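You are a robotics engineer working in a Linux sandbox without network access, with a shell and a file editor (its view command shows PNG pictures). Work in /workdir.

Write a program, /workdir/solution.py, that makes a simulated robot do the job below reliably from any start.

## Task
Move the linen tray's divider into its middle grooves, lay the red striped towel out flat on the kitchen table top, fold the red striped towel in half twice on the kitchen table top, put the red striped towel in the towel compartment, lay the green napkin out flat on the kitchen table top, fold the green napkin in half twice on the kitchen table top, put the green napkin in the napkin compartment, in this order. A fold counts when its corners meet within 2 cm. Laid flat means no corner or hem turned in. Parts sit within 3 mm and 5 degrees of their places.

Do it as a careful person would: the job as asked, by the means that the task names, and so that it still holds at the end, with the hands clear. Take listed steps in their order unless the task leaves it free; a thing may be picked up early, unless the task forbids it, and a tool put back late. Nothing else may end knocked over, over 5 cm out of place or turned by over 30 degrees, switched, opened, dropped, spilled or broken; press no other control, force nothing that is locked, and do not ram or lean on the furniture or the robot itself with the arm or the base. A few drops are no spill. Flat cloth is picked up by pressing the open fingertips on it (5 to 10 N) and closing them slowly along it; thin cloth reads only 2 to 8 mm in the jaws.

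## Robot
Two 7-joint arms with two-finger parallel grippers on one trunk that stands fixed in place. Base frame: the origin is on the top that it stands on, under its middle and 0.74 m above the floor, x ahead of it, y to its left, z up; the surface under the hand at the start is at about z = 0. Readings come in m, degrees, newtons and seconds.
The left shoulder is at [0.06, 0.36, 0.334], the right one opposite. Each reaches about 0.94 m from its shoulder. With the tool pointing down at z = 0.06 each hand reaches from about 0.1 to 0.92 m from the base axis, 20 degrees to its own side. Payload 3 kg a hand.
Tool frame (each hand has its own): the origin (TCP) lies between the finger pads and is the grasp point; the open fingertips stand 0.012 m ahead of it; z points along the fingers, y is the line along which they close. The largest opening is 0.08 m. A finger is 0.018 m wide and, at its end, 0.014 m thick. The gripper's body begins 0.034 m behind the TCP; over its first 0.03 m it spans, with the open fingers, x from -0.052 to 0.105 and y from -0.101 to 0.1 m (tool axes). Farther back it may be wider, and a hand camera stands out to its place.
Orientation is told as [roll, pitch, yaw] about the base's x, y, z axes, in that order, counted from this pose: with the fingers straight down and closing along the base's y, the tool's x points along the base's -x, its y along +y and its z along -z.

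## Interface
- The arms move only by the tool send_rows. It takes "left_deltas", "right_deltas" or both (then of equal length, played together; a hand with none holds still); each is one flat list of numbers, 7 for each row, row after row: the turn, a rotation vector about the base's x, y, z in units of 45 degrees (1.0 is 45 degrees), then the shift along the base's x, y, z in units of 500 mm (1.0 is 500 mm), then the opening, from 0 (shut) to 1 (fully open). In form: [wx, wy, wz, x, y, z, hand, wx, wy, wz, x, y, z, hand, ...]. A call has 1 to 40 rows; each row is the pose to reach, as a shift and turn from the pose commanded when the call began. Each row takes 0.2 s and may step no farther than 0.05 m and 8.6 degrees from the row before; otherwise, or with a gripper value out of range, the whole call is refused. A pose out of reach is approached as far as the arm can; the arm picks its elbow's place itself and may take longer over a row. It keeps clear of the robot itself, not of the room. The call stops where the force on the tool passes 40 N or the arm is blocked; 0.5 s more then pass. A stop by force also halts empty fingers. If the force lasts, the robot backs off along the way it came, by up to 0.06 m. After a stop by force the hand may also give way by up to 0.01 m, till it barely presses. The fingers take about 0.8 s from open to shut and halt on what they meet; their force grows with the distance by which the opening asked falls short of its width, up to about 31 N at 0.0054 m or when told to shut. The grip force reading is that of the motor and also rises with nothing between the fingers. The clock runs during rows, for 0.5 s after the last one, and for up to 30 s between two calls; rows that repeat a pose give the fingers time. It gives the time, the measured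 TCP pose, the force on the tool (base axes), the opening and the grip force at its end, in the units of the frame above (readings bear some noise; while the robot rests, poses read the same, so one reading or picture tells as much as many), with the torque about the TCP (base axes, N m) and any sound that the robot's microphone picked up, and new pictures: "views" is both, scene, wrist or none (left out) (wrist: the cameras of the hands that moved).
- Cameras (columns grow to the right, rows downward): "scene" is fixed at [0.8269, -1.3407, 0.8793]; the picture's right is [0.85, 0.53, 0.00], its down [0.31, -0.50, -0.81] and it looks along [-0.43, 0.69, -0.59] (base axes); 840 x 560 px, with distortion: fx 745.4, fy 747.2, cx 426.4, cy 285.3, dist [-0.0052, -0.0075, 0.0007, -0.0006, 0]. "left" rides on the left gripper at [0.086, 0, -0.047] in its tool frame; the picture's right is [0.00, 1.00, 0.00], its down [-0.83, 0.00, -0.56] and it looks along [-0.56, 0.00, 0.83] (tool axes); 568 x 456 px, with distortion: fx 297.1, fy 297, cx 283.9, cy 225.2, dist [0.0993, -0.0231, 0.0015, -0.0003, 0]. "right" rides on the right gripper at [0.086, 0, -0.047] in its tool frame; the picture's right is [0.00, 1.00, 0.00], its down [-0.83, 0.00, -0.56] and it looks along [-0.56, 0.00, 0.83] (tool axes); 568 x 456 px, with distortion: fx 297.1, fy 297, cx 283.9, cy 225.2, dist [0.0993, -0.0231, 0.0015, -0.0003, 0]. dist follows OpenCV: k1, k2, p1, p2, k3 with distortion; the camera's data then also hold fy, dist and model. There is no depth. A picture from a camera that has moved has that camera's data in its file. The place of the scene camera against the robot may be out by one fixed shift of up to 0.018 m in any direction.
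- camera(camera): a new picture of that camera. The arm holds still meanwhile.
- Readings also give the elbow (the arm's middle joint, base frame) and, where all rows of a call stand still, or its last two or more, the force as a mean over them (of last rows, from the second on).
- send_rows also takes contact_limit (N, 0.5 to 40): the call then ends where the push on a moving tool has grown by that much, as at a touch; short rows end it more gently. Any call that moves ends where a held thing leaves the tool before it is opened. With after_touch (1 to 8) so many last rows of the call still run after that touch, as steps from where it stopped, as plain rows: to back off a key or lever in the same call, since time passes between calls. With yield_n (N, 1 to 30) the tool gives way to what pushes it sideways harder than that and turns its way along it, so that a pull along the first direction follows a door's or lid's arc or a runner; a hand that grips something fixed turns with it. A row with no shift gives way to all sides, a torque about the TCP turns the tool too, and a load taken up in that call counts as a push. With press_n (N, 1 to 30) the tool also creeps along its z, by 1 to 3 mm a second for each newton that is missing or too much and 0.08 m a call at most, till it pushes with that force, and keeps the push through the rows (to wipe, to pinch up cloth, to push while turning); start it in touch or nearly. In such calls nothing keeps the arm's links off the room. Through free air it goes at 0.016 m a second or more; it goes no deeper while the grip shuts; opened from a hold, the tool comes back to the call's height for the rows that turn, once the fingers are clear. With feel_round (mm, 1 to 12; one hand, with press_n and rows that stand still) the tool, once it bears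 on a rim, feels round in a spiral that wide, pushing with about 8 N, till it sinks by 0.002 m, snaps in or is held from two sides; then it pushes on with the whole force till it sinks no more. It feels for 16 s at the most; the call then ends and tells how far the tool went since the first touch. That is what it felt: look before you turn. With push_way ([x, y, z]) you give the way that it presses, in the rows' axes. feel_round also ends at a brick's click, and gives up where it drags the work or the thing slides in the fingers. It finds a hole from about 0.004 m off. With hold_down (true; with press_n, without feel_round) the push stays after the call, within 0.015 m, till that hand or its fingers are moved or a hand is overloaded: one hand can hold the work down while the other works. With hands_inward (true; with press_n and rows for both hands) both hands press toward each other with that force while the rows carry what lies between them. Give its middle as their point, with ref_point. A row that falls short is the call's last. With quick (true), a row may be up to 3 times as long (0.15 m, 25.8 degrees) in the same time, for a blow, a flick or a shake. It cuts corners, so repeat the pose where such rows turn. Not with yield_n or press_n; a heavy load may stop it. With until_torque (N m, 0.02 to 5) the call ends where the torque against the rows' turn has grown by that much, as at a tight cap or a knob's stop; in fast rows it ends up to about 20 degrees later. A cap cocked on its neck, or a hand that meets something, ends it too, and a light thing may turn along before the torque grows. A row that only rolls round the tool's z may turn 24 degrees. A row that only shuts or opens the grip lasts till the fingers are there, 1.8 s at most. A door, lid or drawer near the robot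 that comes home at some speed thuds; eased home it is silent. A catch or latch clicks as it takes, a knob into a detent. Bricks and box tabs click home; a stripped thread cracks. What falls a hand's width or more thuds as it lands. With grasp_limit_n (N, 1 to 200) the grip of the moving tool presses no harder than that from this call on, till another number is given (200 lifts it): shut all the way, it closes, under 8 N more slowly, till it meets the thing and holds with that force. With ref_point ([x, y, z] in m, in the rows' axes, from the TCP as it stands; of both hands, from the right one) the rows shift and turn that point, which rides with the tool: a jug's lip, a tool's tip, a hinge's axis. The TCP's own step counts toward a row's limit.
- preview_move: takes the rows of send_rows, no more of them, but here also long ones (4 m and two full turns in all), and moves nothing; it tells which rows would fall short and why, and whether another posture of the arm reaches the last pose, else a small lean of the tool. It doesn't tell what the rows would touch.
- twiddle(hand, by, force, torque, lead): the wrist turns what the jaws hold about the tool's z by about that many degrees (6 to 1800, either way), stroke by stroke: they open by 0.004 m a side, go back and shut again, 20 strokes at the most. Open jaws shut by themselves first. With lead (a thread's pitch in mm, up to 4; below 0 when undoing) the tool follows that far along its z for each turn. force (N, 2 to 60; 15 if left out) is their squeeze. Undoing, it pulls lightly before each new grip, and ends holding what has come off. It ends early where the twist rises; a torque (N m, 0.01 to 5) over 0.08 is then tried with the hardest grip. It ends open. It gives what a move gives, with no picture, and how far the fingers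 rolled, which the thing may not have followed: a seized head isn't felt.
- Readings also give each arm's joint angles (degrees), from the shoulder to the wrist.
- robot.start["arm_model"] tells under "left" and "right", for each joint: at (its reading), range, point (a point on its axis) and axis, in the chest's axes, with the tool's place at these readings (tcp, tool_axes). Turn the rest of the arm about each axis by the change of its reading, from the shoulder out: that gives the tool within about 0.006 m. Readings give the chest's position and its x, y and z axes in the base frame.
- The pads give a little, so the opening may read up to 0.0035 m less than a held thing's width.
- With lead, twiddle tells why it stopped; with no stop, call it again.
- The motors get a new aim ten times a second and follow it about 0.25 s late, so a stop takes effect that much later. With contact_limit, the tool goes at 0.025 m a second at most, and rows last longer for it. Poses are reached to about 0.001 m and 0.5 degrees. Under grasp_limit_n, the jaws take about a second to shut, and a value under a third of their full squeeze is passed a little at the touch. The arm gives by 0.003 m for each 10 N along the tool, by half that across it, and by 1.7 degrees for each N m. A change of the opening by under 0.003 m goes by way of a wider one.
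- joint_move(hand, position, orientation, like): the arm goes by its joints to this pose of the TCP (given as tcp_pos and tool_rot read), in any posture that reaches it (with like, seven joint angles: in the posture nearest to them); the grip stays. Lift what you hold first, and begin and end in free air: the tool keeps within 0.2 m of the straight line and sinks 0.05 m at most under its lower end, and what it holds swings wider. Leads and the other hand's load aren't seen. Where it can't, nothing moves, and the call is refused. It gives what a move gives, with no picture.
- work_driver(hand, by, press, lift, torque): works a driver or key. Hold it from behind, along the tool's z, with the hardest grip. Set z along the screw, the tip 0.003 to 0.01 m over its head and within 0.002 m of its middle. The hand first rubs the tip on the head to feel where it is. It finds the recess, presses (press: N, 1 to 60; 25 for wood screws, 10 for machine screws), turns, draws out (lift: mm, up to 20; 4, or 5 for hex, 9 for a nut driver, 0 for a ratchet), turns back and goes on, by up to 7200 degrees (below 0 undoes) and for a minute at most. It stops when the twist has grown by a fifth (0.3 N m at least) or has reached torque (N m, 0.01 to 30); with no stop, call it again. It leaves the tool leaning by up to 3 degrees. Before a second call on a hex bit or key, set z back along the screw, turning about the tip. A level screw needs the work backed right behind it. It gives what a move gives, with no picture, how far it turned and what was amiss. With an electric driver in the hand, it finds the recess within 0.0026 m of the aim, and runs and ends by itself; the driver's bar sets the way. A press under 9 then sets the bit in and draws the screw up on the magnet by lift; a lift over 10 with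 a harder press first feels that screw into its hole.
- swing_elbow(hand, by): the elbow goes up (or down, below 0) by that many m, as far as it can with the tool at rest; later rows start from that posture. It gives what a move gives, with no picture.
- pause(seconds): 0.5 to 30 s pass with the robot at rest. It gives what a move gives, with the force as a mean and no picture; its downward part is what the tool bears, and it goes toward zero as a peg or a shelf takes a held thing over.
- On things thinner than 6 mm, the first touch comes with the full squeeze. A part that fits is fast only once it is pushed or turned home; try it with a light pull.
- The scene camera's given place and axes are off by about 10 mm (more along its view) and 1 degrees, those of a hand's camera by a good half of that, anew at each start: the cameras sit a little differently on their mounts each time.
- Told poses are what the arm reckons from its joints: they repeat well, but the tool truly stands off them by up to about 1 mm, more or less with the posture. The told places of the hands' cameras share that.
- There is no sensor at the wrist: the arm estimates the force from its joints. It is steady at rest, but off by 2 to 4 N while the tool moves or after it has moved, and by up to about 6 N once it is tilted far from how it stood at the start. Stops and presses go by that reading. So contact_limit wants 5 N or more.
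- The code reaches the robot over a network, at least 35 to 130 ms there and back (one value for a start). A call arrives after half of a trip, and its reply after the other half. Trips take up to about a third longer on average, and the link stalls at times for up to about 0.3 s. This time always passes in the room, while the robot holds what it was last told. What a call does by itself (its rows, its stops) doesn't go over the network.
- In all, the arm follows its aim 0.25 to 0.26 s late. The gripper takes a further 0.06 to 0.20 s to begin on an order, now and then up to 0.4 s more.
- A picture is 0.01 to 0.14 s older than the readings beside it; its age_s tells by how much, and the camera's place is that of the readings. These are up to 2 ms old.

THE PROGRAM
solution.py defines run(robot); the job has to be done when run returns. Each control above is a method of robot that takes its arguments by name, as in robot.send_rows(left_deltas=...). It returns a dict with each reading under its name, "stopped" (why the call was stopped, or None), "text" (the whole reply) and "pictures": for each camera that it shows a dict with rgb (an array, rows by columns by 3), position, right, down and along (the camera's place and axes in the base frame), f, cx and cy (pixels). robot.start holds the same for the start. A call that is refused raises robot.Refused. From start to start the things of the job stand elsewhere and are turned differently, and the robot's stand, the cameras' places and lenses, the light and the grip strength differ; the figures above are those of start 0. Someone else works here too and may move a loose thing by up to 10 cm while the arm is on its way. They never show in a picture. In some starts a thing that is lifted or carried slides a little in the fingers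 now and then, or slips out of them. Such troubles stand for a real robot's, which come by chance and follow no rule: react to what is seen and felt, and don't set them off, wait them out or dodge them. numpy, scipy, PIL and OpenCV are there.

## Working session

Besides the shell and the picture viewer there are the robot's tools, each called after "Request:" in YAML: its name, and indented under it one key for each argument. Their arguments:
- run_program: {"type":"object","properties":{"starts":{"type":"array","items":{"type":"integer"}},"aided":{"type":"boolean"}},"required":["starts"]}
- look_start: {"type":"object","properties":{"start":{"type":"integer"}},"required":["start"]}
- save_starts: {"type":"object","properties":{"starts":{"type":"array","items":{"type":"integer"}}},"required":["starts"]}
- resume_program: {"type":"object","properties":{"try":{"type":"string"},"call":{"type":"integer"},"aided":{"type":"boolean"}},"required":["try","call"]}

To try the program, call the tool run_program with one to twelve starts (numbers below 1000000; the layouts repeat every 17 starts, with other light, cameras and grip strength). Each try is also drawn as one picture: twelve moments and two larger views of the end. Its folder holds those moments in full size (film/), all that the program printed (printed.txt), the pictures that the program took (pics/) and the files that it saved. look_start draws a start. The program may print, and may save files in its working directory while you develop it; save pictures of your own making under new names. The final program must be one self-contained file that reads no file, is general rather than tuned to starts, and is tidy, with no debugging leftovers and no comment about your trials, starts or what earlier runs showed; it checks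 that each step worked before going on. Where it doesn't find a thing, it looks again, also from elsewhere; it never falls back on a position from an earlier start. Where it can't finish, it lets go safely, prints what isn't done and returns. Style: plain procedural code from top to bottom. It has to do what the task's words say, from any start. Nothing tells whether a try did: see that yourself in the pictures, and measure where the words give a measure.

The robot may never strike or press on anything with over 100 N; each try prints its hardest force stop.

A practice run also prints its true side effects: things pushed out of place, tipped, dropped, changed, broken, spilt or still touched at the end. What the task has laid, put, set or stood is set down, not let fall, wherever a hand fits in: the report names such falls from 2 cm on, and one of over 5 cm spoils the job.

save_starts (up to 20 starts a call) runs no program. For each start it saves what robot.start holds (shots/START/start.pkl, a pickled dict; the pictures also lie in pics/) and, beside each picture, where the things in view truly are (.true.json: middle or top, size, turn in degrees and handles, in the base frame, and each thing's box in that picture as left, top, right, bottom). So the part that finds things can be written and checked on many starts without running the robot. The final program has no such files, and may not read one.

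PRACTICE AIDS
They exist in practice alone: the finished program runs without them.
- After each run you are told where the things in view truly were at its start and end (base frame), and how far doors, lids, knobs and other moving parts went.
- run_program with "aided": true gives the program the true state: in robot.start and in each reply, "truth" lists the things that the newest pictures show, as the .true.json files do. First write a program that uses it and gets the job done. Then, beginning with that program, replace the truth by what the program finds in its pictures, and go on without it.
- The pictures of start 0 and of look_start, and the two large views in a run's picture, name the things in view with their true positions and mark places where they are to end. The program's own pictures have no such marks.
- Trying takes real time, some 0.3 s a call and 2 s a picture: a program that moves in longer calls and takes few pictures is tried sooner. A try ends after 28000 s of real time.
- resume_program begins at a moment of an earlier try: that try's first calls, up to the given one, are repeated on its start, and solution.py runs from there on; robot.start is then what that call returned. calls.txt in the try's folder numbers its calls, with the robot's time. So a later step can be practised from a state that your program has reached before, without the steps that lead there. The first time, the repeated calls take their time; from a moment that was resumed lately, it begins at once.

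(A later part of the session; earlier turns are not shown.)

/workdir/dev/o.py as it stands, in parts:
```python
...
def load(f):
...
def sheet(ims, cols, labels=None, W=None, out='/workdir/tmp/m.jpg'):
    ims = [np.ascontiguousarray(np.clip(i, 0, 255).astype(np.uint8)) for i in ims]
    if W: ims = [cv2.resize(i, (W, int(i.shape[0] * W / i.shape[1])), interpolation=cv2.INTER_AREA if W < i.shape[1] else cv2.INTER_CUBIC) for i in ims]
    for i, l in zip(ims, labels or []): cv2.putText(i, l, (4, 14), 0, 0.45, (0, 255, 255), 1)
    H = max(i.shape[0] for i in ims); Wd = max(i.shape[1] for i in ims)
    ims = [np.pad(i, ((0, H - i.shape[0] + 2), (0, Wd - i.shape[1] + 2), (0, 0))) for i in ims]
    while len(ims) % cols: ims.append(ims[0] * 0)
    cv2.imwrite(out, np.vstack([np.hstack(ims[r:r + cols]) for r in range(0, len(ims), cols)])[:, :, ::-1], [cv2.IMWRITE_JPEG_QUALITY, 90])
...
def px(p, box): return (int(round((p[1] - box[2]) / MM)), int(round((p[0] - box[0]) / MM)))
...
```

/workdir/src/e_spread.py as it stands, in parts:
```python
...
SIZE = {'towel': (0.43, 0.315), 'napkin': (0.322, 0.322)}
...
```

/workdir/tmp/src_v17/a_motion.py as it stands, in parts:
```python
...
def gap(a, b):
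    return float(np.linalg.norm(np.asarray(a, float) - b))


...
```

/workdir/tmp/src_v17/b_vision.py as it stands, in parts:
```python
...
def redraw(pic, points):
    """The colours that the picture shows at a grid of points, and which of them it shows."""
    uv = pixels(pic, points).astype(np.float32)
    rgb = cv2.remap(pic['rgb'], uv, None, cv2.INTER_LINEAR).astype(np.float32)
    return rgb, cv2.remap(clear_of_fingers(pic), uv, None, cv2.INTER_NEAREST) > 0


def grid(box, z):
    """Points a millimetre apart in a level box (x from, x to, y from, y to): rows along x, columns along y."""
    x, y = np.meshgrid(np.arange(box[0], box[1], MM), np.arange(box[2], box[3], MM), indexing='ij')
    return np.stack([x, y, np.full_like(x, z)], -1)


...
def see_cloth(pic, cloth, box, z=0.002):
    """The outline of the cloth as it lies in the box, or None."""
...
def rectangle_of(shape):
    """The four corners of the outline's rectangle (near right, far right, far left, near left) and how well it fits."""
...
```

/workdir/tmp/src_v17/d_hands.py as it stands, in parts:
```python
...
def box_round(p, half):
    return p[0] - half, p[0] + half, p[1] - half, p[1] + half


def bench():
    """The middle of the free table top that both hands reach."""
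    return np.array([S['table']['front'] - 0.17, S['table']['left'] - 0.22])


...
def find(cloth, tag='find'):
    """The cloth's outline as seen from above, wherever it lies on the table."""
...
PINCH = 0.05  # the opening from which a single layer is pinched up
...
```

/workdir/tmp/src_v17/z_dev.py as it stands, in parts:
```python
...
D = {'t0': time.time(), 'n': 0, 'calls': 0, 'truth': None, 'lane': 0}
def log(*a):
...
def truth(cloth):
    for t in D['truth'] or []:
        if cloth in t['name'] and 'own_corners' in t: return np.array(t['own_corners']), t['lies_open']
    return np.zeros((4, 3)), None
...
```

```bash
cd /workdir; diff <(sed -n '/^def crease_spots/,/^def smooth/p;/^def run_out_ridge/,/^def carry_spots/p' tmp/src_v14/f_fold.py) <(sed -n '/^def crease_spots/,/^def smooth/p;/^def run_out_ridge/,/^def carry_spots/p' src/f_fold.py) | cut -c1-200; diff tmp/src_v14/d_hands.py src/d_hands.py | cut -c1-160; cd dev; cat > z7.py <<'EOF'
from o import *
import re
ims=[];labs=[]
for run,t in (('026_start0',321.8),('026_start10',223.3),('026_start2',406.8),('026_start4',276.8),('027_start0',390.9),('027_start6',432),('030_start34',454.2),('030_start37',685.6),('030_start39',445.4),('030_start40',707.4),('030_start44',294.5),('030_start48',420.5)):
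    fs=sorted(glob.glob(f'/workdir/runs/{run}/s*find.pkl')); cs=[pickle.load(open(x,'rb'))['now']['clock'] for x in fs]
    f=fs[int(np.argmin(np.abs(np.array(cs)-t)))]; d=load(f); sh=see_cloth(d['pic'],'towel',box_round(bench(),0.33)); q=rectangle_of(sh)['quad']
    n=int(f.split('/')[-1][1:4]); g=[x for x in glob.glob(f'/workdir/runs/{run}/s{n+1:03d}_left_hover.pkl')+glob.glob(f'/workdir/runs/{run}/s{n+2:03d}_left_hover.pkl')][0]
    for l in open(f'/workdir/runs/{run}/log.txt'):
        m=re.search(r' ([\d.]+) c\d+\] PINCH (\w+) L (\[.*?\])',l)
        if m and t<float(m.group(1))<t+35: p=eval(m.group(3)); k=np.argmin(np.abs(sh['outline'][:,0]-p[0])+(sh['outline'][:,1]<0.3)); print(run,p,'edge',sh['outline'][k].round(4),'line',((q[2]+q[3])/2).round(4),l.split(' w')[1][:7],l.split(' F')[1][:12],m.group(1))
    ims.append(load(g)['pic']['rgb']*1.3); labs.append(run)
sheet(ims,4,labs,470)
EOF
python3 z7.py
```

```text
5,6c5,6
<     along, insets = unit(left - right), (0.018, 0.008) if folds else (0.015, 0.015)
<     shift = -(0.0045 if folds and cloth == 'towel' else 0.002) * across(along)
---
>     along, insets = unit(left - right), (0.018, 0.008) if folds else (0.015 + REGRIP,) * 2
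>     shift = -(0.002, 0.0072 if cloth == 'towel' else 0.004)[folds] * across(along)  # the half that ends on top comes out longer
18c18
<     go('right', way(at(start - 0.0075 * along, z), opening=0.008, lean=lean), way(at(start - 0.009 * along, z), lean=lean), step=0.001)
---
>     go('right', way(at(start - 0.0075 * along, z), opening=LOOSE, lean=lean), way(at(start - 0.009 * along, z), lean=lean), step=0.001)
20,24c20
<     for _ in range(4):  # the loosely held ridge may be taken for a thing that leaves the jaws, which ends the rows
<         if not play(plan({'right': [way(at(end, z), lean=lean)]}, 0.008, 0)):
<             break
<     grip(['right'], 0)
<     squeeze_fully('right')
---
>     run_along('right', at(end, z))
28c24
< def take_both_layers(spots):
---
> def take_both_layers(cloth, spots):
34c30,36
<     press_shut({'left': way(p, yaw, opening, leaning(yaw, 16))}, 10)
---
>     spot = way(p, yaw, opening, leaning(yaw, 16))
>     press_shut({'left': spot}, 10)
>     if not (several_layers('left') if cloth == 'towel' else jaws('left') > S['one layer'] - 0.0002):
>         let_go(['left'])
>         spot = way(p - 0.005 * at(toward(yaw), 0), yaw, opening, spot[2])
>         go('left', above(spot, 0.022), step=0.02)
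>         press_shut({'left': spot}, 12)
51a54,62
> def bulge(hand, cloth):
>     """How thick the hanging cloth is just under the fingertips, seen end-on. A thick place would become a pleat."""
>     pic = picture(hand, 'hung')
>     origin, turn = pic['tool']
>     y, z = np.meshgrid(np.arange(-0.03, 0.03, MM / 2), np.arange(0.002, 0.022, MM / 2))
>     rgb, _ = redraw(pic, origin + np.stack([np.full_like(y, 0.012), y, z], -1) @ turn.T)
>     return np.percentile(morph(dyed(pic, cloth, *colours(rgb)), cv2.MORPH_OPEN, 1).sum(1), 80) * MM / 2
> 
> 
66a78
>     Returns whether the cloth hung cleanly.
71c83
<         take_both_layers(spots)
---
>         take_both_layers(cloth, spots)
73a86,87
>         check_hold(cloth)
>         S['one layer'] = min(jaws('right'), jaws('left') + 0.0003) + (0.0008 if cloth == 'towel' else 0.0004)
75d88
<         S['one layer'] = min(jaws('right'), jaws('left') + 0.0003) + (0.001 if cloth == 'towel' else 0.0004)
84c97
<         x, end = front - 0.161, rim + 0.114 + half
---
>         x, end = front - SIZE[cloth][1] / 2 - 0.007, rim + 0.114 + half
90d102
<     picture('right', 'hung'); picture('left', 'hung'); log('FOLD hung', st('left'), st('right'), truth(cloth)[0])
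91a104,105
>     thickest = 0 if folds else max(bulge(hand, cloth) for hand in HANDS)
>     log('FOLD hung', thickest, st('left'), st('right'), truth(cloth)[0])
94a109,110
>     S['bulge allowed'] += 0.001
>     return thickest < S['bulge allowed']
107,108c107,108
< GROOVE_SEARCH = [(0, 0, 0), (0, 0, -0.5), (0, 0, 0.5), (-1.2, 0, 0), (1.2, 0, 0), (0, -1.5, 0), (0, 1.5, 0), (0, 0, -1), (0, 0, 1),
<                  (-2.2, 0, 0), (2.2, 0, 0), (0, -3, 0), (0, 3, 0), (0, -5, 0), (0, 5, 0), (0, 0, 0)]  # mm along, mm across, degrees
---
> GROOVE_SEARCH = [(0, 0, 0), (1, 0, 0), (-1, 0, 0), (0, 0, -0.5), (0, 0, 0.5), (0, -1.5, 0), (0, 1.5, 0), (-2, 0, 0), (2, 0, 0),
>                  (0, 0, -1), (0, 0, 1), (0, -3, 0), (0, 3, 0), (0, -5, 0), (0, 5, 0), (0, 0, 0)]  # mm along, mm across, degrees
203a204,205
> LOOSE = 0.008  # the opening that runs along a ridge of cloth
> REGRIP = 0.025
256,257c258,263
<     move(**{hand: [leaned(hand, at(p, max(0.12, tcp(hand)[2] - 0.15)), yaw, opening, lean), above(spots[hand], 0.086)]
<             for hand, (p, yaw, lean, opening) in spots.items()})
---
>     ways = {}
>     for hand, (p, yaw, lean, opening) in spots.items():
>         under_shoulder = radius(OTHER[hand], p) < 0.3
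>         first = p + [0.05, 0, 0.09] if under_shoulder else at(p, max(0.12, tcp(hand)[2] - 0.15))
>         ways[hand] = [leaned(hand, first, yaw, opening, lean), above(spots[hand], 0.086)]
>     move(**ways)
297a304,312
> def run_along(hand, end):
>     """Let the loosened jaws run along the ridge between them to a place, and shut them there."""
>     for _ in range(4):  # the loosely held ridge may be taken for a thing that leaves the jaws, which ends the rows
>         if not play(plan({hand: [way(end, lean=S['aim'][hand][1])]}, 0.008, 0)):
>             break
>     grip([hand], 0)
>     squeeze_fully(hand)
> 
> 
299,301c314,315
<     """Take the pinched ridge afresh a little higher: cloth may cling under a fingertip that has pressed on it."""
<     steps = (0.008, 0), (0.008, 0.009), (0.008, 0.009), (0.008, 0.009), (0.015, 0.009), (0.015, 0.009), (0.015, 0), (0.015, 0)
<     play({hand: [(tcp(hand) + height * UP, *here(hand, opening)[1:]) for height, opening in steps] for hand in HANDS})
---
>     """Shift both pinches outward along their ridge: cloth may cling under a fingertip where it has pressed."""
>     move(step=0.005, **{hand: [way(tcp(hand) + 0.009 * UP, lean=S['aim'][hand][1])] for hand in HANDS})
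303,304c317,319
<         squeeze_fully(hand)
<         log('REGRIP', st(hand))
---
>         grip([hand], LOOSE)
>         run_along(hand, tcp(hand) + REGRIP * unit(tcp(hand) - tcp(OTHER[hand])))
>         log('REGRIP', 'slide', st(hand))
026_start0 [0.448, 0.378, 0.016] edge [0.4482 0.3864] line [0.4465 0.387 ] 0.004 g [1, -3, 10]  334.3
026_start10 [0.448, 0.375, 0.016] edge [0.4477 0.3846] line [0.4463 0.3839] 0.005 g [0, 0, 11] w 235.1
026_start2 [0.452, 0.378, 0.016] edge [0.4522 0.3867] line [0.4492 0.3864] 0.0036  [-2, 0, 7] w 417.5
026_start4 [0.448, 0.379, 0.016] edge [0.4477 0.3876] line [0.4454 0.3882] 0.0043  [0, 2, 9] w0 289.2
027_start0 [0.449, 0.378, 0.016] edge [0.4491 0.387 ] line [0.4448 0.3866] 0.0037  [0, -2, 9] w 411.2
027_start6 [0.454, 0.381, 0.016] edge [0.4544 0.39  ] line [0.4484 0.3902] 0.0022  [-1, 0, 12]  448.4
030_start34 [0.452, 0.385, 0.015] edge [0.4524 0.393 ] line [0.4437 0.3926] 0.0 g12 [0, 2, 8] w0 471.5
030_start34 [0.452, 0.388, 0.015] edge [0.4524 0.393 ] line [0.4437 0.3926] 0.0 g13 [0, -1, 14]  485.7
030_start37 [0.449, 0.379, 0.015] edge [0.4491 0.389 ] line [0.4418 0.3885] 0.0 g14 [-2, 0, 11]  703.0
030_start37 [0.45, 0.384, 0.015] edge [0.4501 0.389 ] line [0.4418 0.3885] 0.0033  [-3, -1, 13] 713.6
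030_start39 [0.45, 0.378, 0.016] edge [0.4497 0.387 ] line [0.4417 0.3873] 0.0022  [-1, -1, 10] 456.6
030_start39 [0.449, 0.383, 0.016] edge [0.4487 0.387 ] line [0.4417 0.3873] 0.0042  [-1, -2, 13] 474.0
030_start40 [0.449, 0.379, 0.016] edge [0.4487 0.388 ] line [0.4417 0.3881] 0.0023  [-1, 2, 11]  719.5
030_start40 [0.45, 0.384, 0.016] edge [0.4497 0.388 ] line [0.4417 0.3881] 0.0024  [0, 2, 12] w 730.0
030_start44 [0.452, 0.375, 0.016] edge [0.4518 0.383 ] line [0.444  0.3834] 0.002 g [0, -1, 8] w 306.8
030_start44 [0.453, 0.379, 0.016] edge [0.4528 0.383 ] line [0.444  0.3834] 0.0035  [-1, 0, 13]  315.6
030_start48 [0.451, 0.375, 0.016] edge [0.4515 0.383 ] line [0.4434 0.3843] 0.002 g [-2, 2, 13]  432.9
030_start48 [0.451, 0.38, 0.016] edge [0.4515 0.383 ] line [0.4434 0.3843] 0.0034  [0, -1, 13]  444.7
```

View /workdir/tmp/m.jpg

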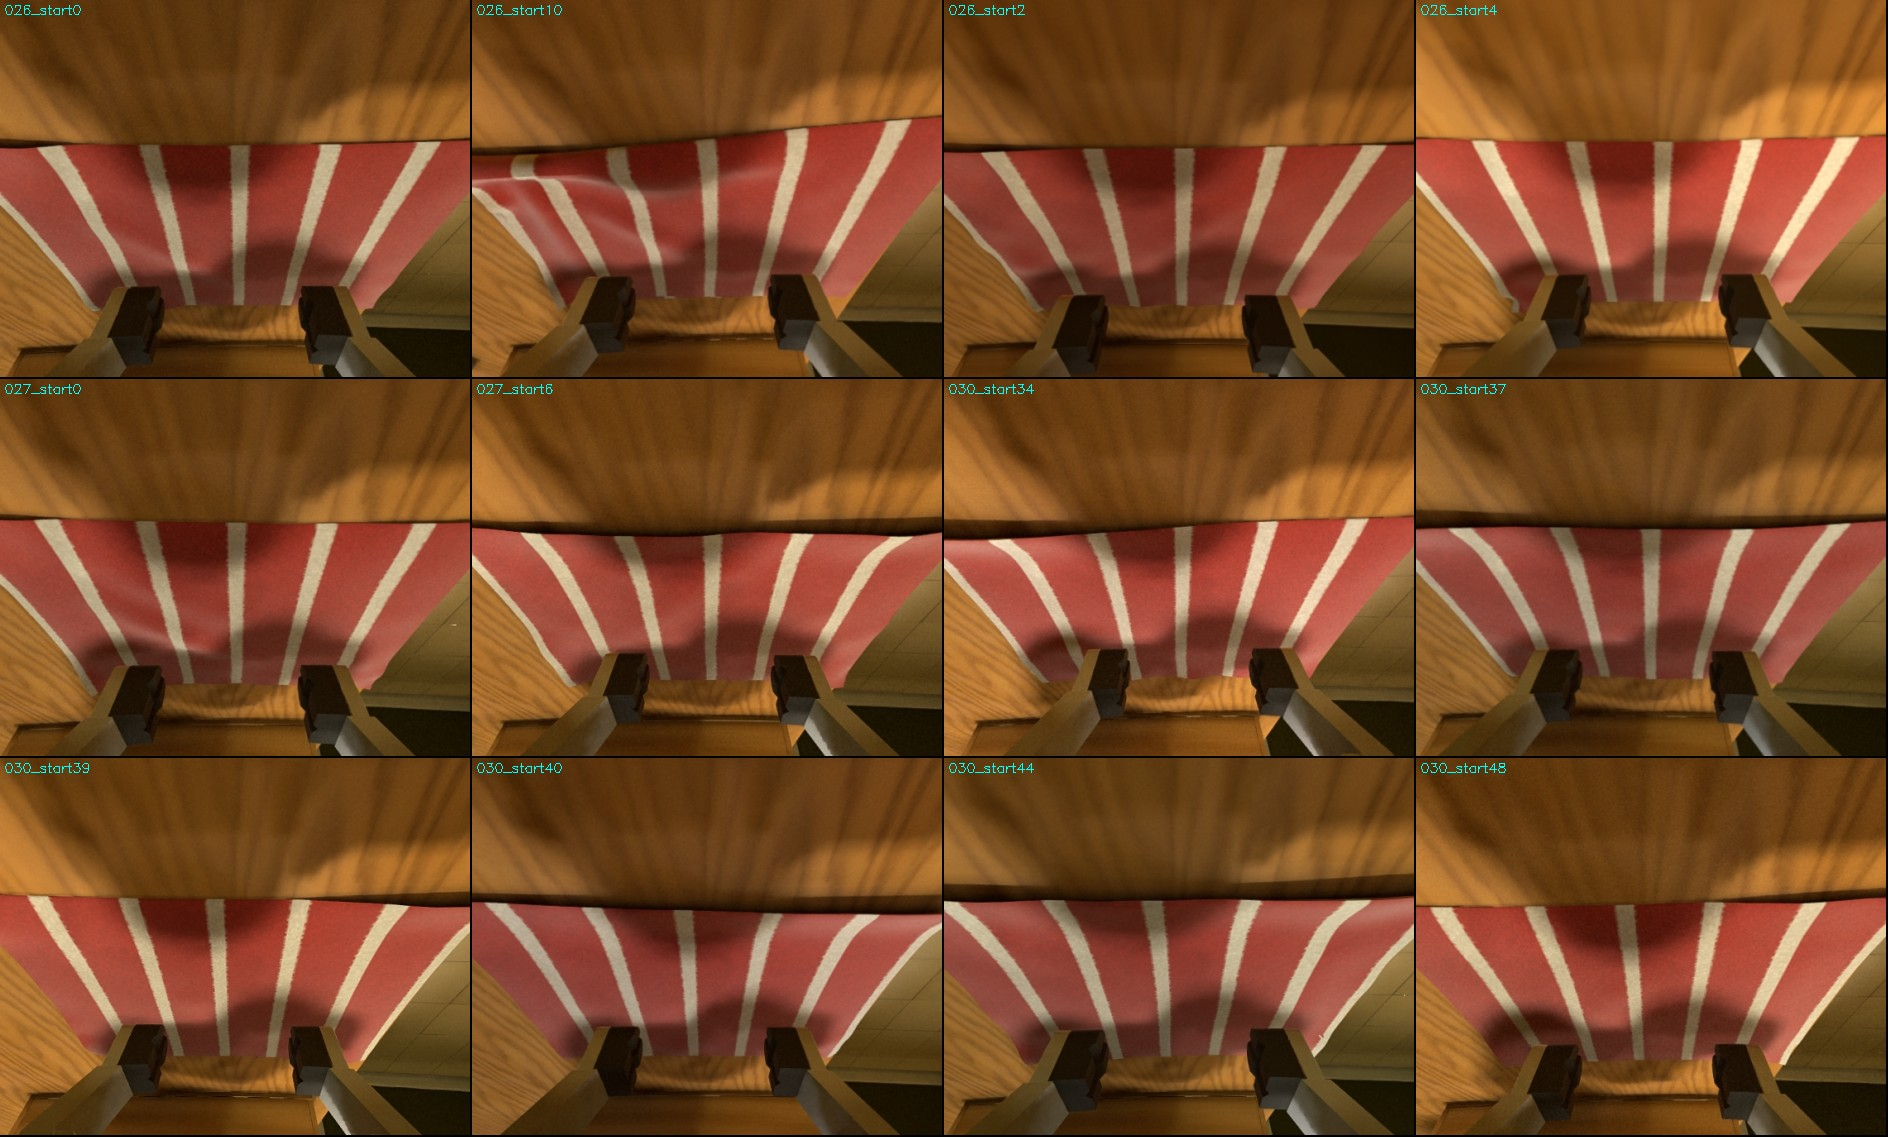

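```bash
cd /workdir/dev; cat > z8.py <<'EOF'
from o import *
ims=[];labs=[]
for run in ('030_start38','030_start46','028_start18','030_start41','030_start35','030_start37','030_start40','030_start50'):
    f=[x for x in sorted(glob.glob(f'/workdir/runs/{run}/s*ridge.pkl'))][0]; n=int(f.split('/')[-1][1:4])
    g=(glob.glob(f'/workdir/runs/{run}/s{n-1:03d}_left_hover.pkl')+glob.glob(f'/workdir/runs/{run}/s{n-2:03d}_left_hover.pkl'))[0]
    for x in (g,f): ims.append(load(x)['pic']['rgb'][70:]*1.4); labs.append(run)
sheet(ims,4,labs,470)
EOF
python3 z8.py
```

```text
(no output)
```

View /workdir/tmp/m.jpg

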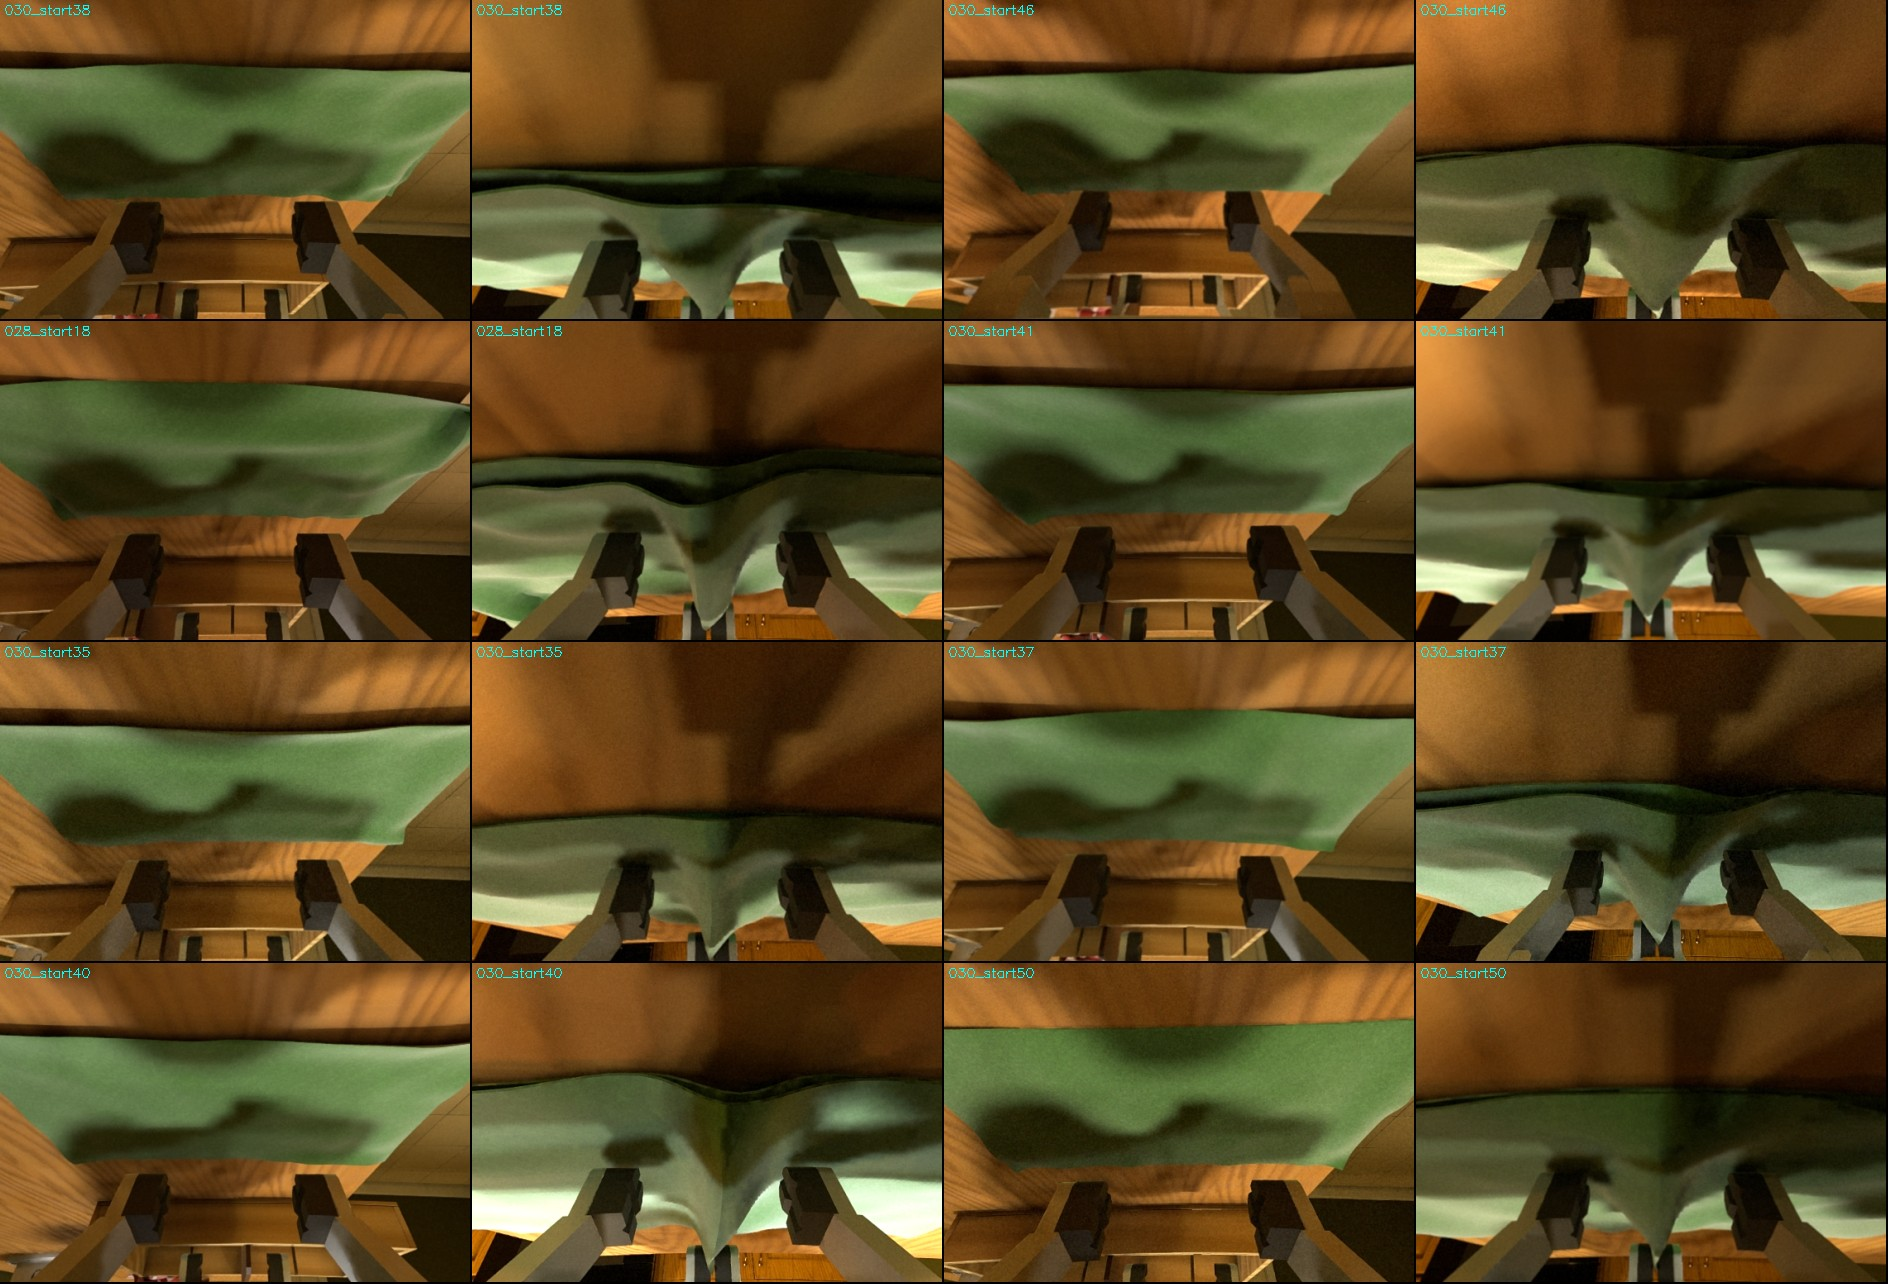

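```bash
cd /workdir/dev; cat > z9.py <<'EOF'
from o import *
def near(run,t):
    fs=sorted(glob.glob(f'/workdir/runs/{run}/s*find.pkl')); cs=[pickle.load(open(x,'rb'))['now']['clock'] for x in fs]
    return fs[int(np.argmin(np.abs(np.array(cs)-t)))]
if __name__=='__main__':
  ims=[];labs=[]
  for a in sys.argv[3:]:
    k,ts=a.split(':')
    for t in ts.split(','):
        d=load(near(f'030_start{k}',int(t))); box=(0.22,0.64,0.03,0.56); im=np.clip(redraw(d['pic'],grid(box,0.002))[0]*1.25,0,255).astype(np.uint8).copy()
        for cloth in SIZE:
            for p in truth(cloth)[0]: cv2.circle(im, px(p, box), 3, (0, 80, 255) if p[2] < 0.02 else (255, 0, 255), -1)
            sh=see_cloth(d['pic'],cloth,box_round(bench(),0.33))
            if sh and sh['middle'][1]>0.1:
                r=rectangle_of(sh); print(k,t,cloth,(r['missing']*1000).round(),round(r['stray']*1000),round(r['length']*1000),round(r['depth']*1000),(np.linalg.norm(r['quad']-np.roll(r['quad'],1,0),axis=1)*1000).round(),round(1000*(gap(r['quad'][0],r['quad'][2])-gap(r['quad'][1],r['quad'][3]))),r['quad'][:,0].max().round(3),r['quad'][:,1].max().round(3),sh['cut'])
        ims.append(im); labs.append(f'{k} {t}')
  sheet(ims,int(sys.argv[1]),labs,int(sys.argv[2]))
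EOF
python3 z9.py 5 380 36:244,267,321 34:494 50:594,799,835 41:429,456,477,540,564,593,648,700 34:246,295,381 44:223 36:841
```

```text
36 244 towel [ 0.  7. 12. 12.] 10 427 317 [413. 321. 442. 314.] 21 0.606 0.52 False
36 267 towel [1. 7. 4. 2.] 8 428 313 [420. 320. 437. 306.] 5 0.594 0.537 False
36 321 towel [17. 10.  1.  1.] 17 215 328 [205. 334. 224. 321.] -7 0.601 0.397 False
34 494 towel [ 9. 10.  1.  1.] 14 214 303 [214. 324. 214. 282.] 2 0.603 0.403 False
50 594 towel [ 6. 30.  5.  1.] 22 428 316 [443. 313. 412. 319.] 18 0.588 0.505 False
50 799 towel [30. 10.  3.  1.] 23 428 317 [416. 321. 441. 314.] -19 0.6 0.499 False
50 835 towel [ 9. 29.  6.  3.] 22 429 317 [443. 319. 414. 316.] 28 0.588 0.513 False
41 429 napkin [ 2.  2.  7. 11.] 9 319 322 [321. 321. 316. 323.] 12 0.599 0.48 False
41 456 napkin [ 1.  0.  7. 12.] 8 323 320 [326. 317. 319. 323.] 11 0.597 0.485 False
41 477 napkin [ 1.  0.  7. 12.] 7 323 320 [325. 316. 320. 323.] 12 0.597 0.486 False
41 540 napkin [11.  5.  3.  5.] 9 320 326 [320. 326. 320. 326.] -8 0.6 0.474 False
41 564 napkin [11.  4.  1.  5.] 8 323 323 [324. 325. 323. 321.] -9 0.595 0.474 False
41 593 napkin [11.  4.  1.  4.] 8 324 321 [325. 323. 324. 320.] -9 0.592 0.473 False
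41 648 napkin [10.  4.  1.  2.] 8 162 326 [163. 327. 161. 324.] -2 0.603 0.327 False
41 700 napkin [1. 2. 2. 2.] 3 164 163 [165. 162. 164. 165.] 0 0.596 0.325 False
34 246 towel [3. 2. 4. 2.] 3 395 317 [396. 316. 394. 319.] 4 0.602 0.495 False
34 295 towel [3. 3. 5. 2.] 4 395 317 [397. 317. 394. 317.] 0 0.6 0.494 False
34 381 towel [ 5. 11.  7.  4.] 22 424 312 [413. 322. 436. 301.] 12 0.596 0.496 False
44 223 towel [1. 7. 7. 3.] 11 430 314 [431. 316. 430. 311.] -8 0.592 0.521 False
36 841 towel [10.  6.  4.  5.] 8 431 315 [444. 316. 418. 314.] 18 0.588 0.495 False
```

View /workdir/tmp/m.jpg

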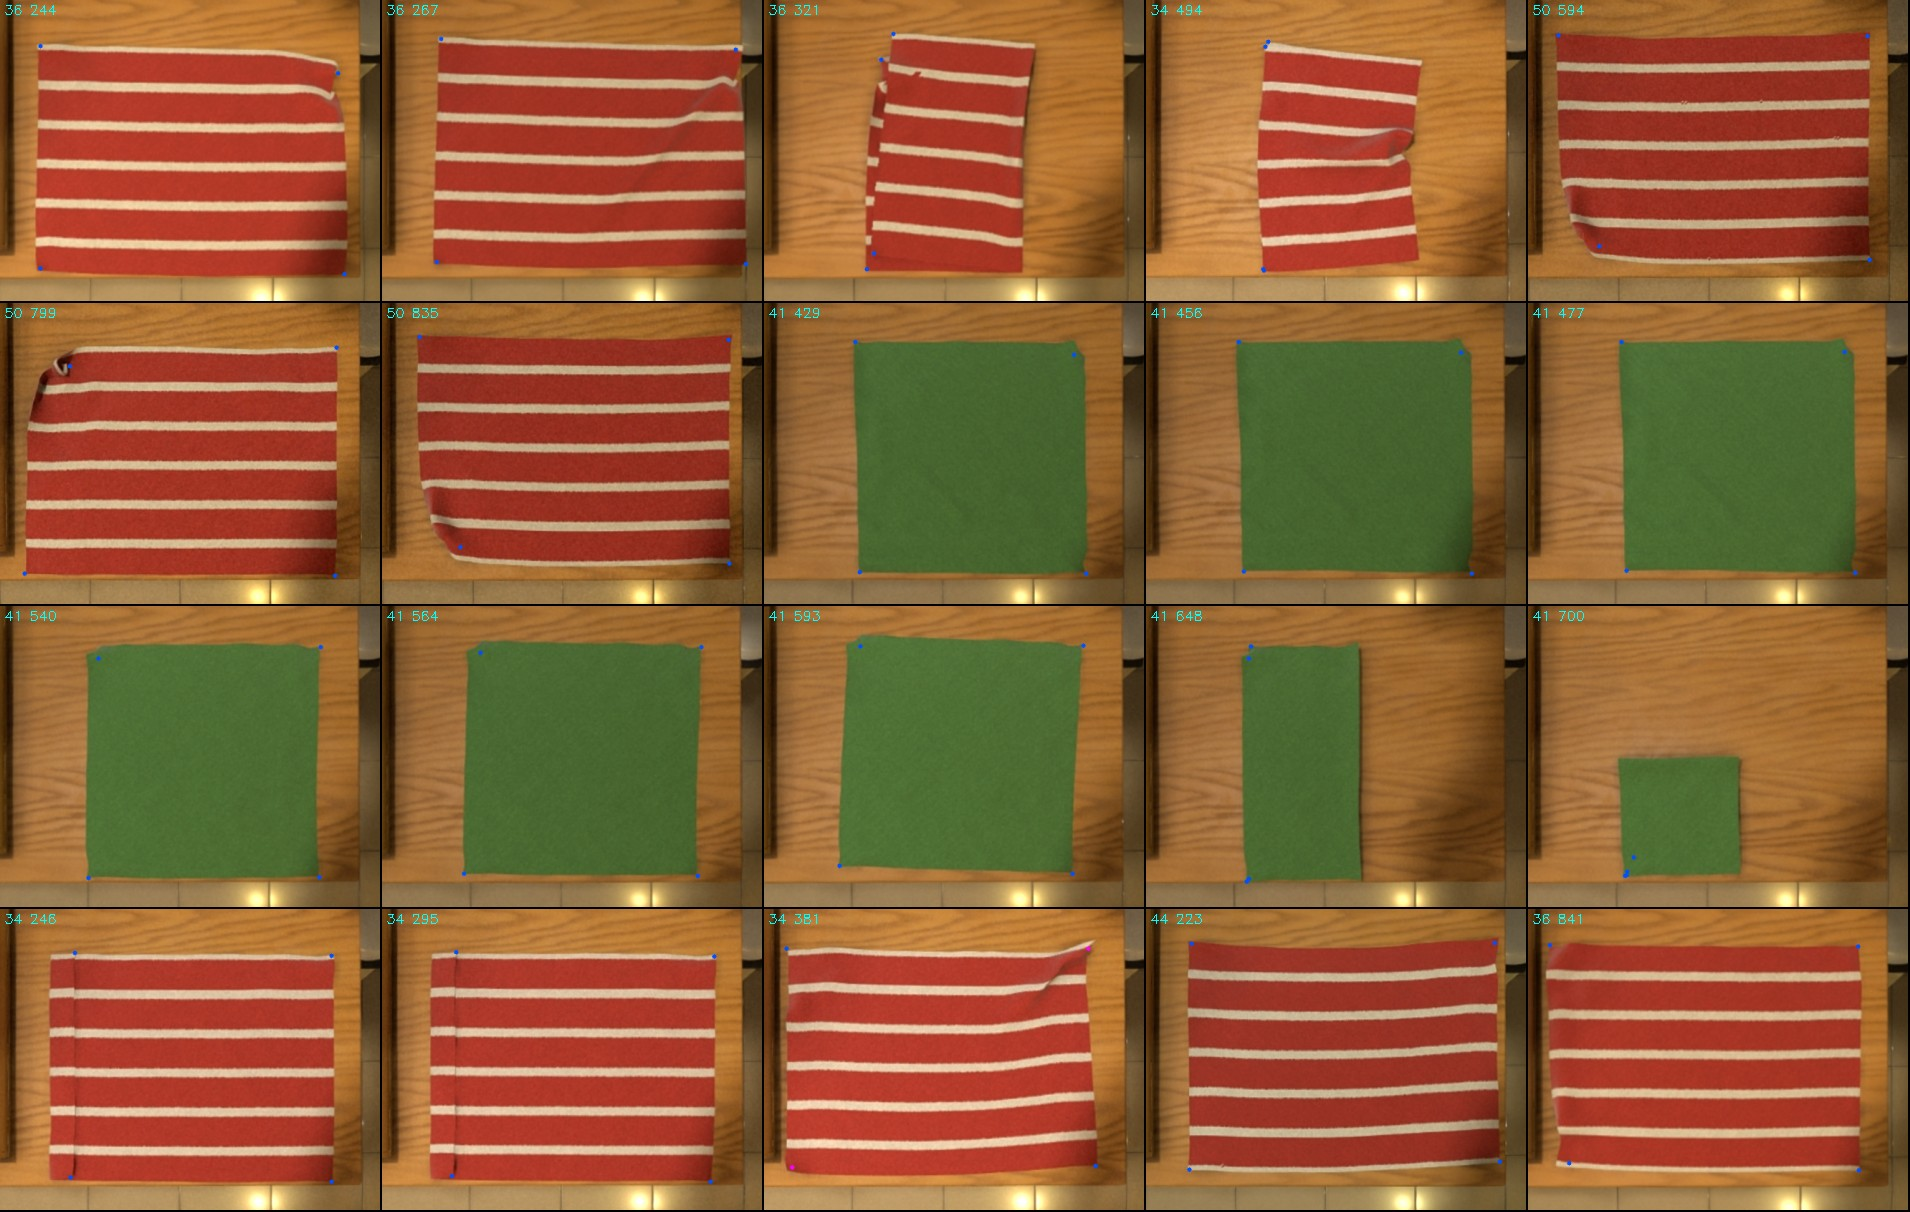

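```bash
cd /workdir/dev; cat > c5.py <<'EOF'
import re,glob,numpy as np
for d in sorted(glob.glob('/workdir/runs/0[23][0678]_start*/log.txt')):
    if '/020' in d: continue
    rect=None;flat=None;curl=None
    for l in open(d):
        if 'CLOTH' in l: cloth=l.split()[-1][:3]
        m=re.search(r'RECT (\[\[.*?\]\]) (\[.*?\]) (\S+) (\S+) (\S+) (\S+) \[(\[\[.*\]\])',l)
        if m: rect=[np.array(eval(m.group(k))) for k in (1,2,7)]
        m=re.search(r'CURL (\[.*?\])',l)
        if m: curl=np.array(eval(m.group(1)))
        if 'FOLD hung' in l and rect is not None and np.linalg.norm(rect[0][0]-rect[0][3])>0.29: flat=rect; cu=curl; curl=None; g1=None
        m=re.search(r'FOLD laid.*(\[\[.*\]\])',l)
        if m and flat is not None:
            c=np.array(eval(m.group(1))); D=np.linalg.norm(c[:,None]-c[None],axis=2)
            if g1 is None: g1=np.sort(D,1)[:,1].max(); g2=None
            else: g2=D.max()
        m=re.search(r'STATE (\S+) (\d)',l)
        if m and flat is not None and g1 is not None and (g2 is not None or m.group(1)!='1' or m.group(2)!='1'):
            q,miss,t=flat; off=[np.linalg.norm(t[:,:2]-p,axis=1).min() for p in q]
            print(d[15:-8].replace('start','').ljust(6),cloth,'miss',(miss*1000).round().astype(int),'off',(np.array(off)*1000).round().astype(int),'curl',None if cu is None else (cu[2:]*1000).round().astype(int),'g1 %.0f'%(g1*1000),'g2',g2 and round(g2*1000),m.group(1)); flat=None
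EOF
python3 c5.py | sort -k2,2 -s
```

```text
26_5   nap miss [3 8 6 6] off [5 9 3 1] curl None g1 7 g2 14 2
26_7   nap miss [8 4 7 9] off [8 2 6 6] curl None g1 12 g2 None None
26_9   nap miss [3 2 4 3] off [1 4 4 2] curl None g1 24 g2 None None
26_9   nap miss [1 4 3 2] off [7 3 4 3] curl None g1 15 g2 None None
27_1   nap miss [3 4 3 6] off [4 4 1 4] curl None g1 5 g2 75 None
27_3   nap miss [ 6  4 10  1] off [2 5 9 5] curl None g1 7 g2 17 2
27_7   nap miss [4 3 3 6] off [ 2  3  1 16] curl None g1 28 g2 30 2
26_0   tow miss [0 5 4 4] off [1 5 5 3] curl None g1 9 g2 15 2
26_2   tow miss [ 0  5  4 10] off [ 3  3  3 12] curl None g1 11 g2 20 2
26_4   tow miss [6 4 4 2] off [16  1  2  3] curl None g1 15 g2 13 2
26_6   tow miss [1 6 4 3] off [4 4 5 4] curl None g1 7 g2 13 2
26_8   tow miss [ 0  9  5 10] off [ 7 10  2 20] curl None g1 21 g2 None None
27_0   tow miss [4 1 3 4] off [10  1  3  4] curl None g1 6 g2 14 2
27_6   tow miss [2 2 4 2] off [2 3 4 5] curl None g1 7 g2 21 None
26_11  nap miss [7 5 5 7] off [7 1 7 9] curl None g1 7 g2 11 2
27_10  nap miss [3 4 3 0] off [1 2 4 4] curl None g1 6 g2 11 2
27_11  nap miss [2 4 0 4] off [4 2 5 4] curl None g1 24 g2 None None
27_12  nap miss [2 3 2 1] off [3 0 3 8] curl None g1 18 g2 None None
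27_12  nap miss [1 6 3 8] off [ 6  6  3 12] curl None g1 57 g2 None None
27_13  nap miss [0 3 3 3] off [3 3 5 9] curl None g1 5 g2 12 2
27_15  nap miss [1 7 4 2] off [3 5 5 2] curl None g1 10 g2 14 2
27_16  nap miss [3 4 2 2] off [2 0 3 8] curl None g1 4 g2 None 1
28_18  nap miss [4 5 0 6] off [5 2 8 2] curl [1 4] g1 28 g2 52 None
28_19  nap miss [6 3 3 4] off [6 0 4 3] curl [5 5] g1 7 g2 14 2
28_20  nap miss [4 3 4 5] off [6 2 3 4] curl [5 6] g1 5 g2 26 None
28_21  nap miss [6 2 6 5] off [7 4 5 1] curl [6 3] g1 12 g2 13 2
28_22  nap miss [3 4 4 3] off [4 3 1 4] curl [4 3] g1 4 g2 11 2
28_25  nap miss [3 2 8 3] off [5 1 4 3] curl [8 3] g1 17 g2 13 2
28_28  nap miss [6 3 2 1] off [5 3 2 4] curl [2 5] g1 11 g2 13 2
28_31  nap miss [1 6 3 4] off [2 4 6 4] curl [3 4] g1 5 g2 11 2
28_32  nap miss [3 3 6 2] off [3 3 2 2] curl [6 3] g1 13 g2 11 2
28_33  nap miss [3 6 1 0] off [1 7 5 2] curl [2 4] g1 14 g2 17 2
30_35  nap miss [0 5 3 3] off [2 4 2 6] curl [2 4] g1 5 g2 14 2
30_37  nap miss [5 1 4 2] off [3 2 1 4] curl [6 4] g1 9 g2 18 2
30_38  nap miss [2 6 3 8] off [2 4 4 5] curl [10  6] g1 9 g2 32 None
30_38  nap miss [2 2 2 3] off [3 2 2 3] curl [9 1] g1 31 g2 None None
30_40  nap miss [0 4 3 2] off [5 1 2 2] curl [4 3] g1 7 g2 13 2
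30_41  nap miss [11  4  1  4] off [23  3  5  4] curl [4 4] g1 17 g2 29 2
30_46  nap miss [2 8 4 1] off [3 3 2 3] curl [10  1] g1 8 g2 31 None
30_50  nap miss [2 2 4 1] off [3 3 6 3] curl [4 1] g1 9 g2 15 2
26_10  tow miss [4 8 8 6] off [10  8  6  5] curl None g1 30 g2 18 2
27_10  tow miss [ 0  3 10  1] off [1 3 3 2] curl None g1 7 g2 14 2
30_34  tow miss [5 4 6 1] off [1 7 4 7] curl [5 1] g1 11 g2 None None
30_36  tow miss [1 7 4 2] off [2 9 2 7] curl [8 8] g1 41 g2 None None
30_37  tow miss [2 5 4 4] off [4 3 4 6] curl [5 5] g1 5 g2 17 2
30_39  tow miss [5 4 5 2] off [4 4 2 4] curl [4 4] g1 5 g2 33 None
30_39  tow miss [4 6 4 3] off [5 4 3 3] curl [2 2] g1 8 g2 17 2
30_40  tow miss [3 4 1 3] off [5 4 1 2] curl [0 3] g1 6 g2 16 2
30_44  tow miss [2 7 4 2] off [10  8  5  3] curl [3 2] g1 9 g2 18 2
30_48  tow miss [3 4 5 3] off [6 6 3 3] curl [5 5] g1 7 g2 18 2
```

```bash
cd /workdir/dev; cat > z10.py <<'EOF'
from o import *
ims=[];labs=[]
for run in ('026_start0','026_start2','027_start0','027_start6','030_start34','030_start44','030_start48','030_start38'):
    f=[x for x in sorted(glob.glob(f'/workdir/runs/{run}/s*laid.pkl'))][0]; n=int(f.split('/')[-1][1:4])
    g=glob.glob(f'/workdir/runs/{run}/s{n+1:03d}_left_find.pkl')[0]
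    ims.append(load(f)['pic']['rgb'][100:420,60:510]*1.4); labs.append(run)
    d=load(g); ims.append(redraw(d['pic'],grid((0.26,0.62,0.12,0.47),0.002))[0].transpose(1,0,2)[::-1][:256]*1.4); labs.append(run)
sheet(ims,4,labs,470)
EOF
python3 z10.py
```

```text
(no output)
```

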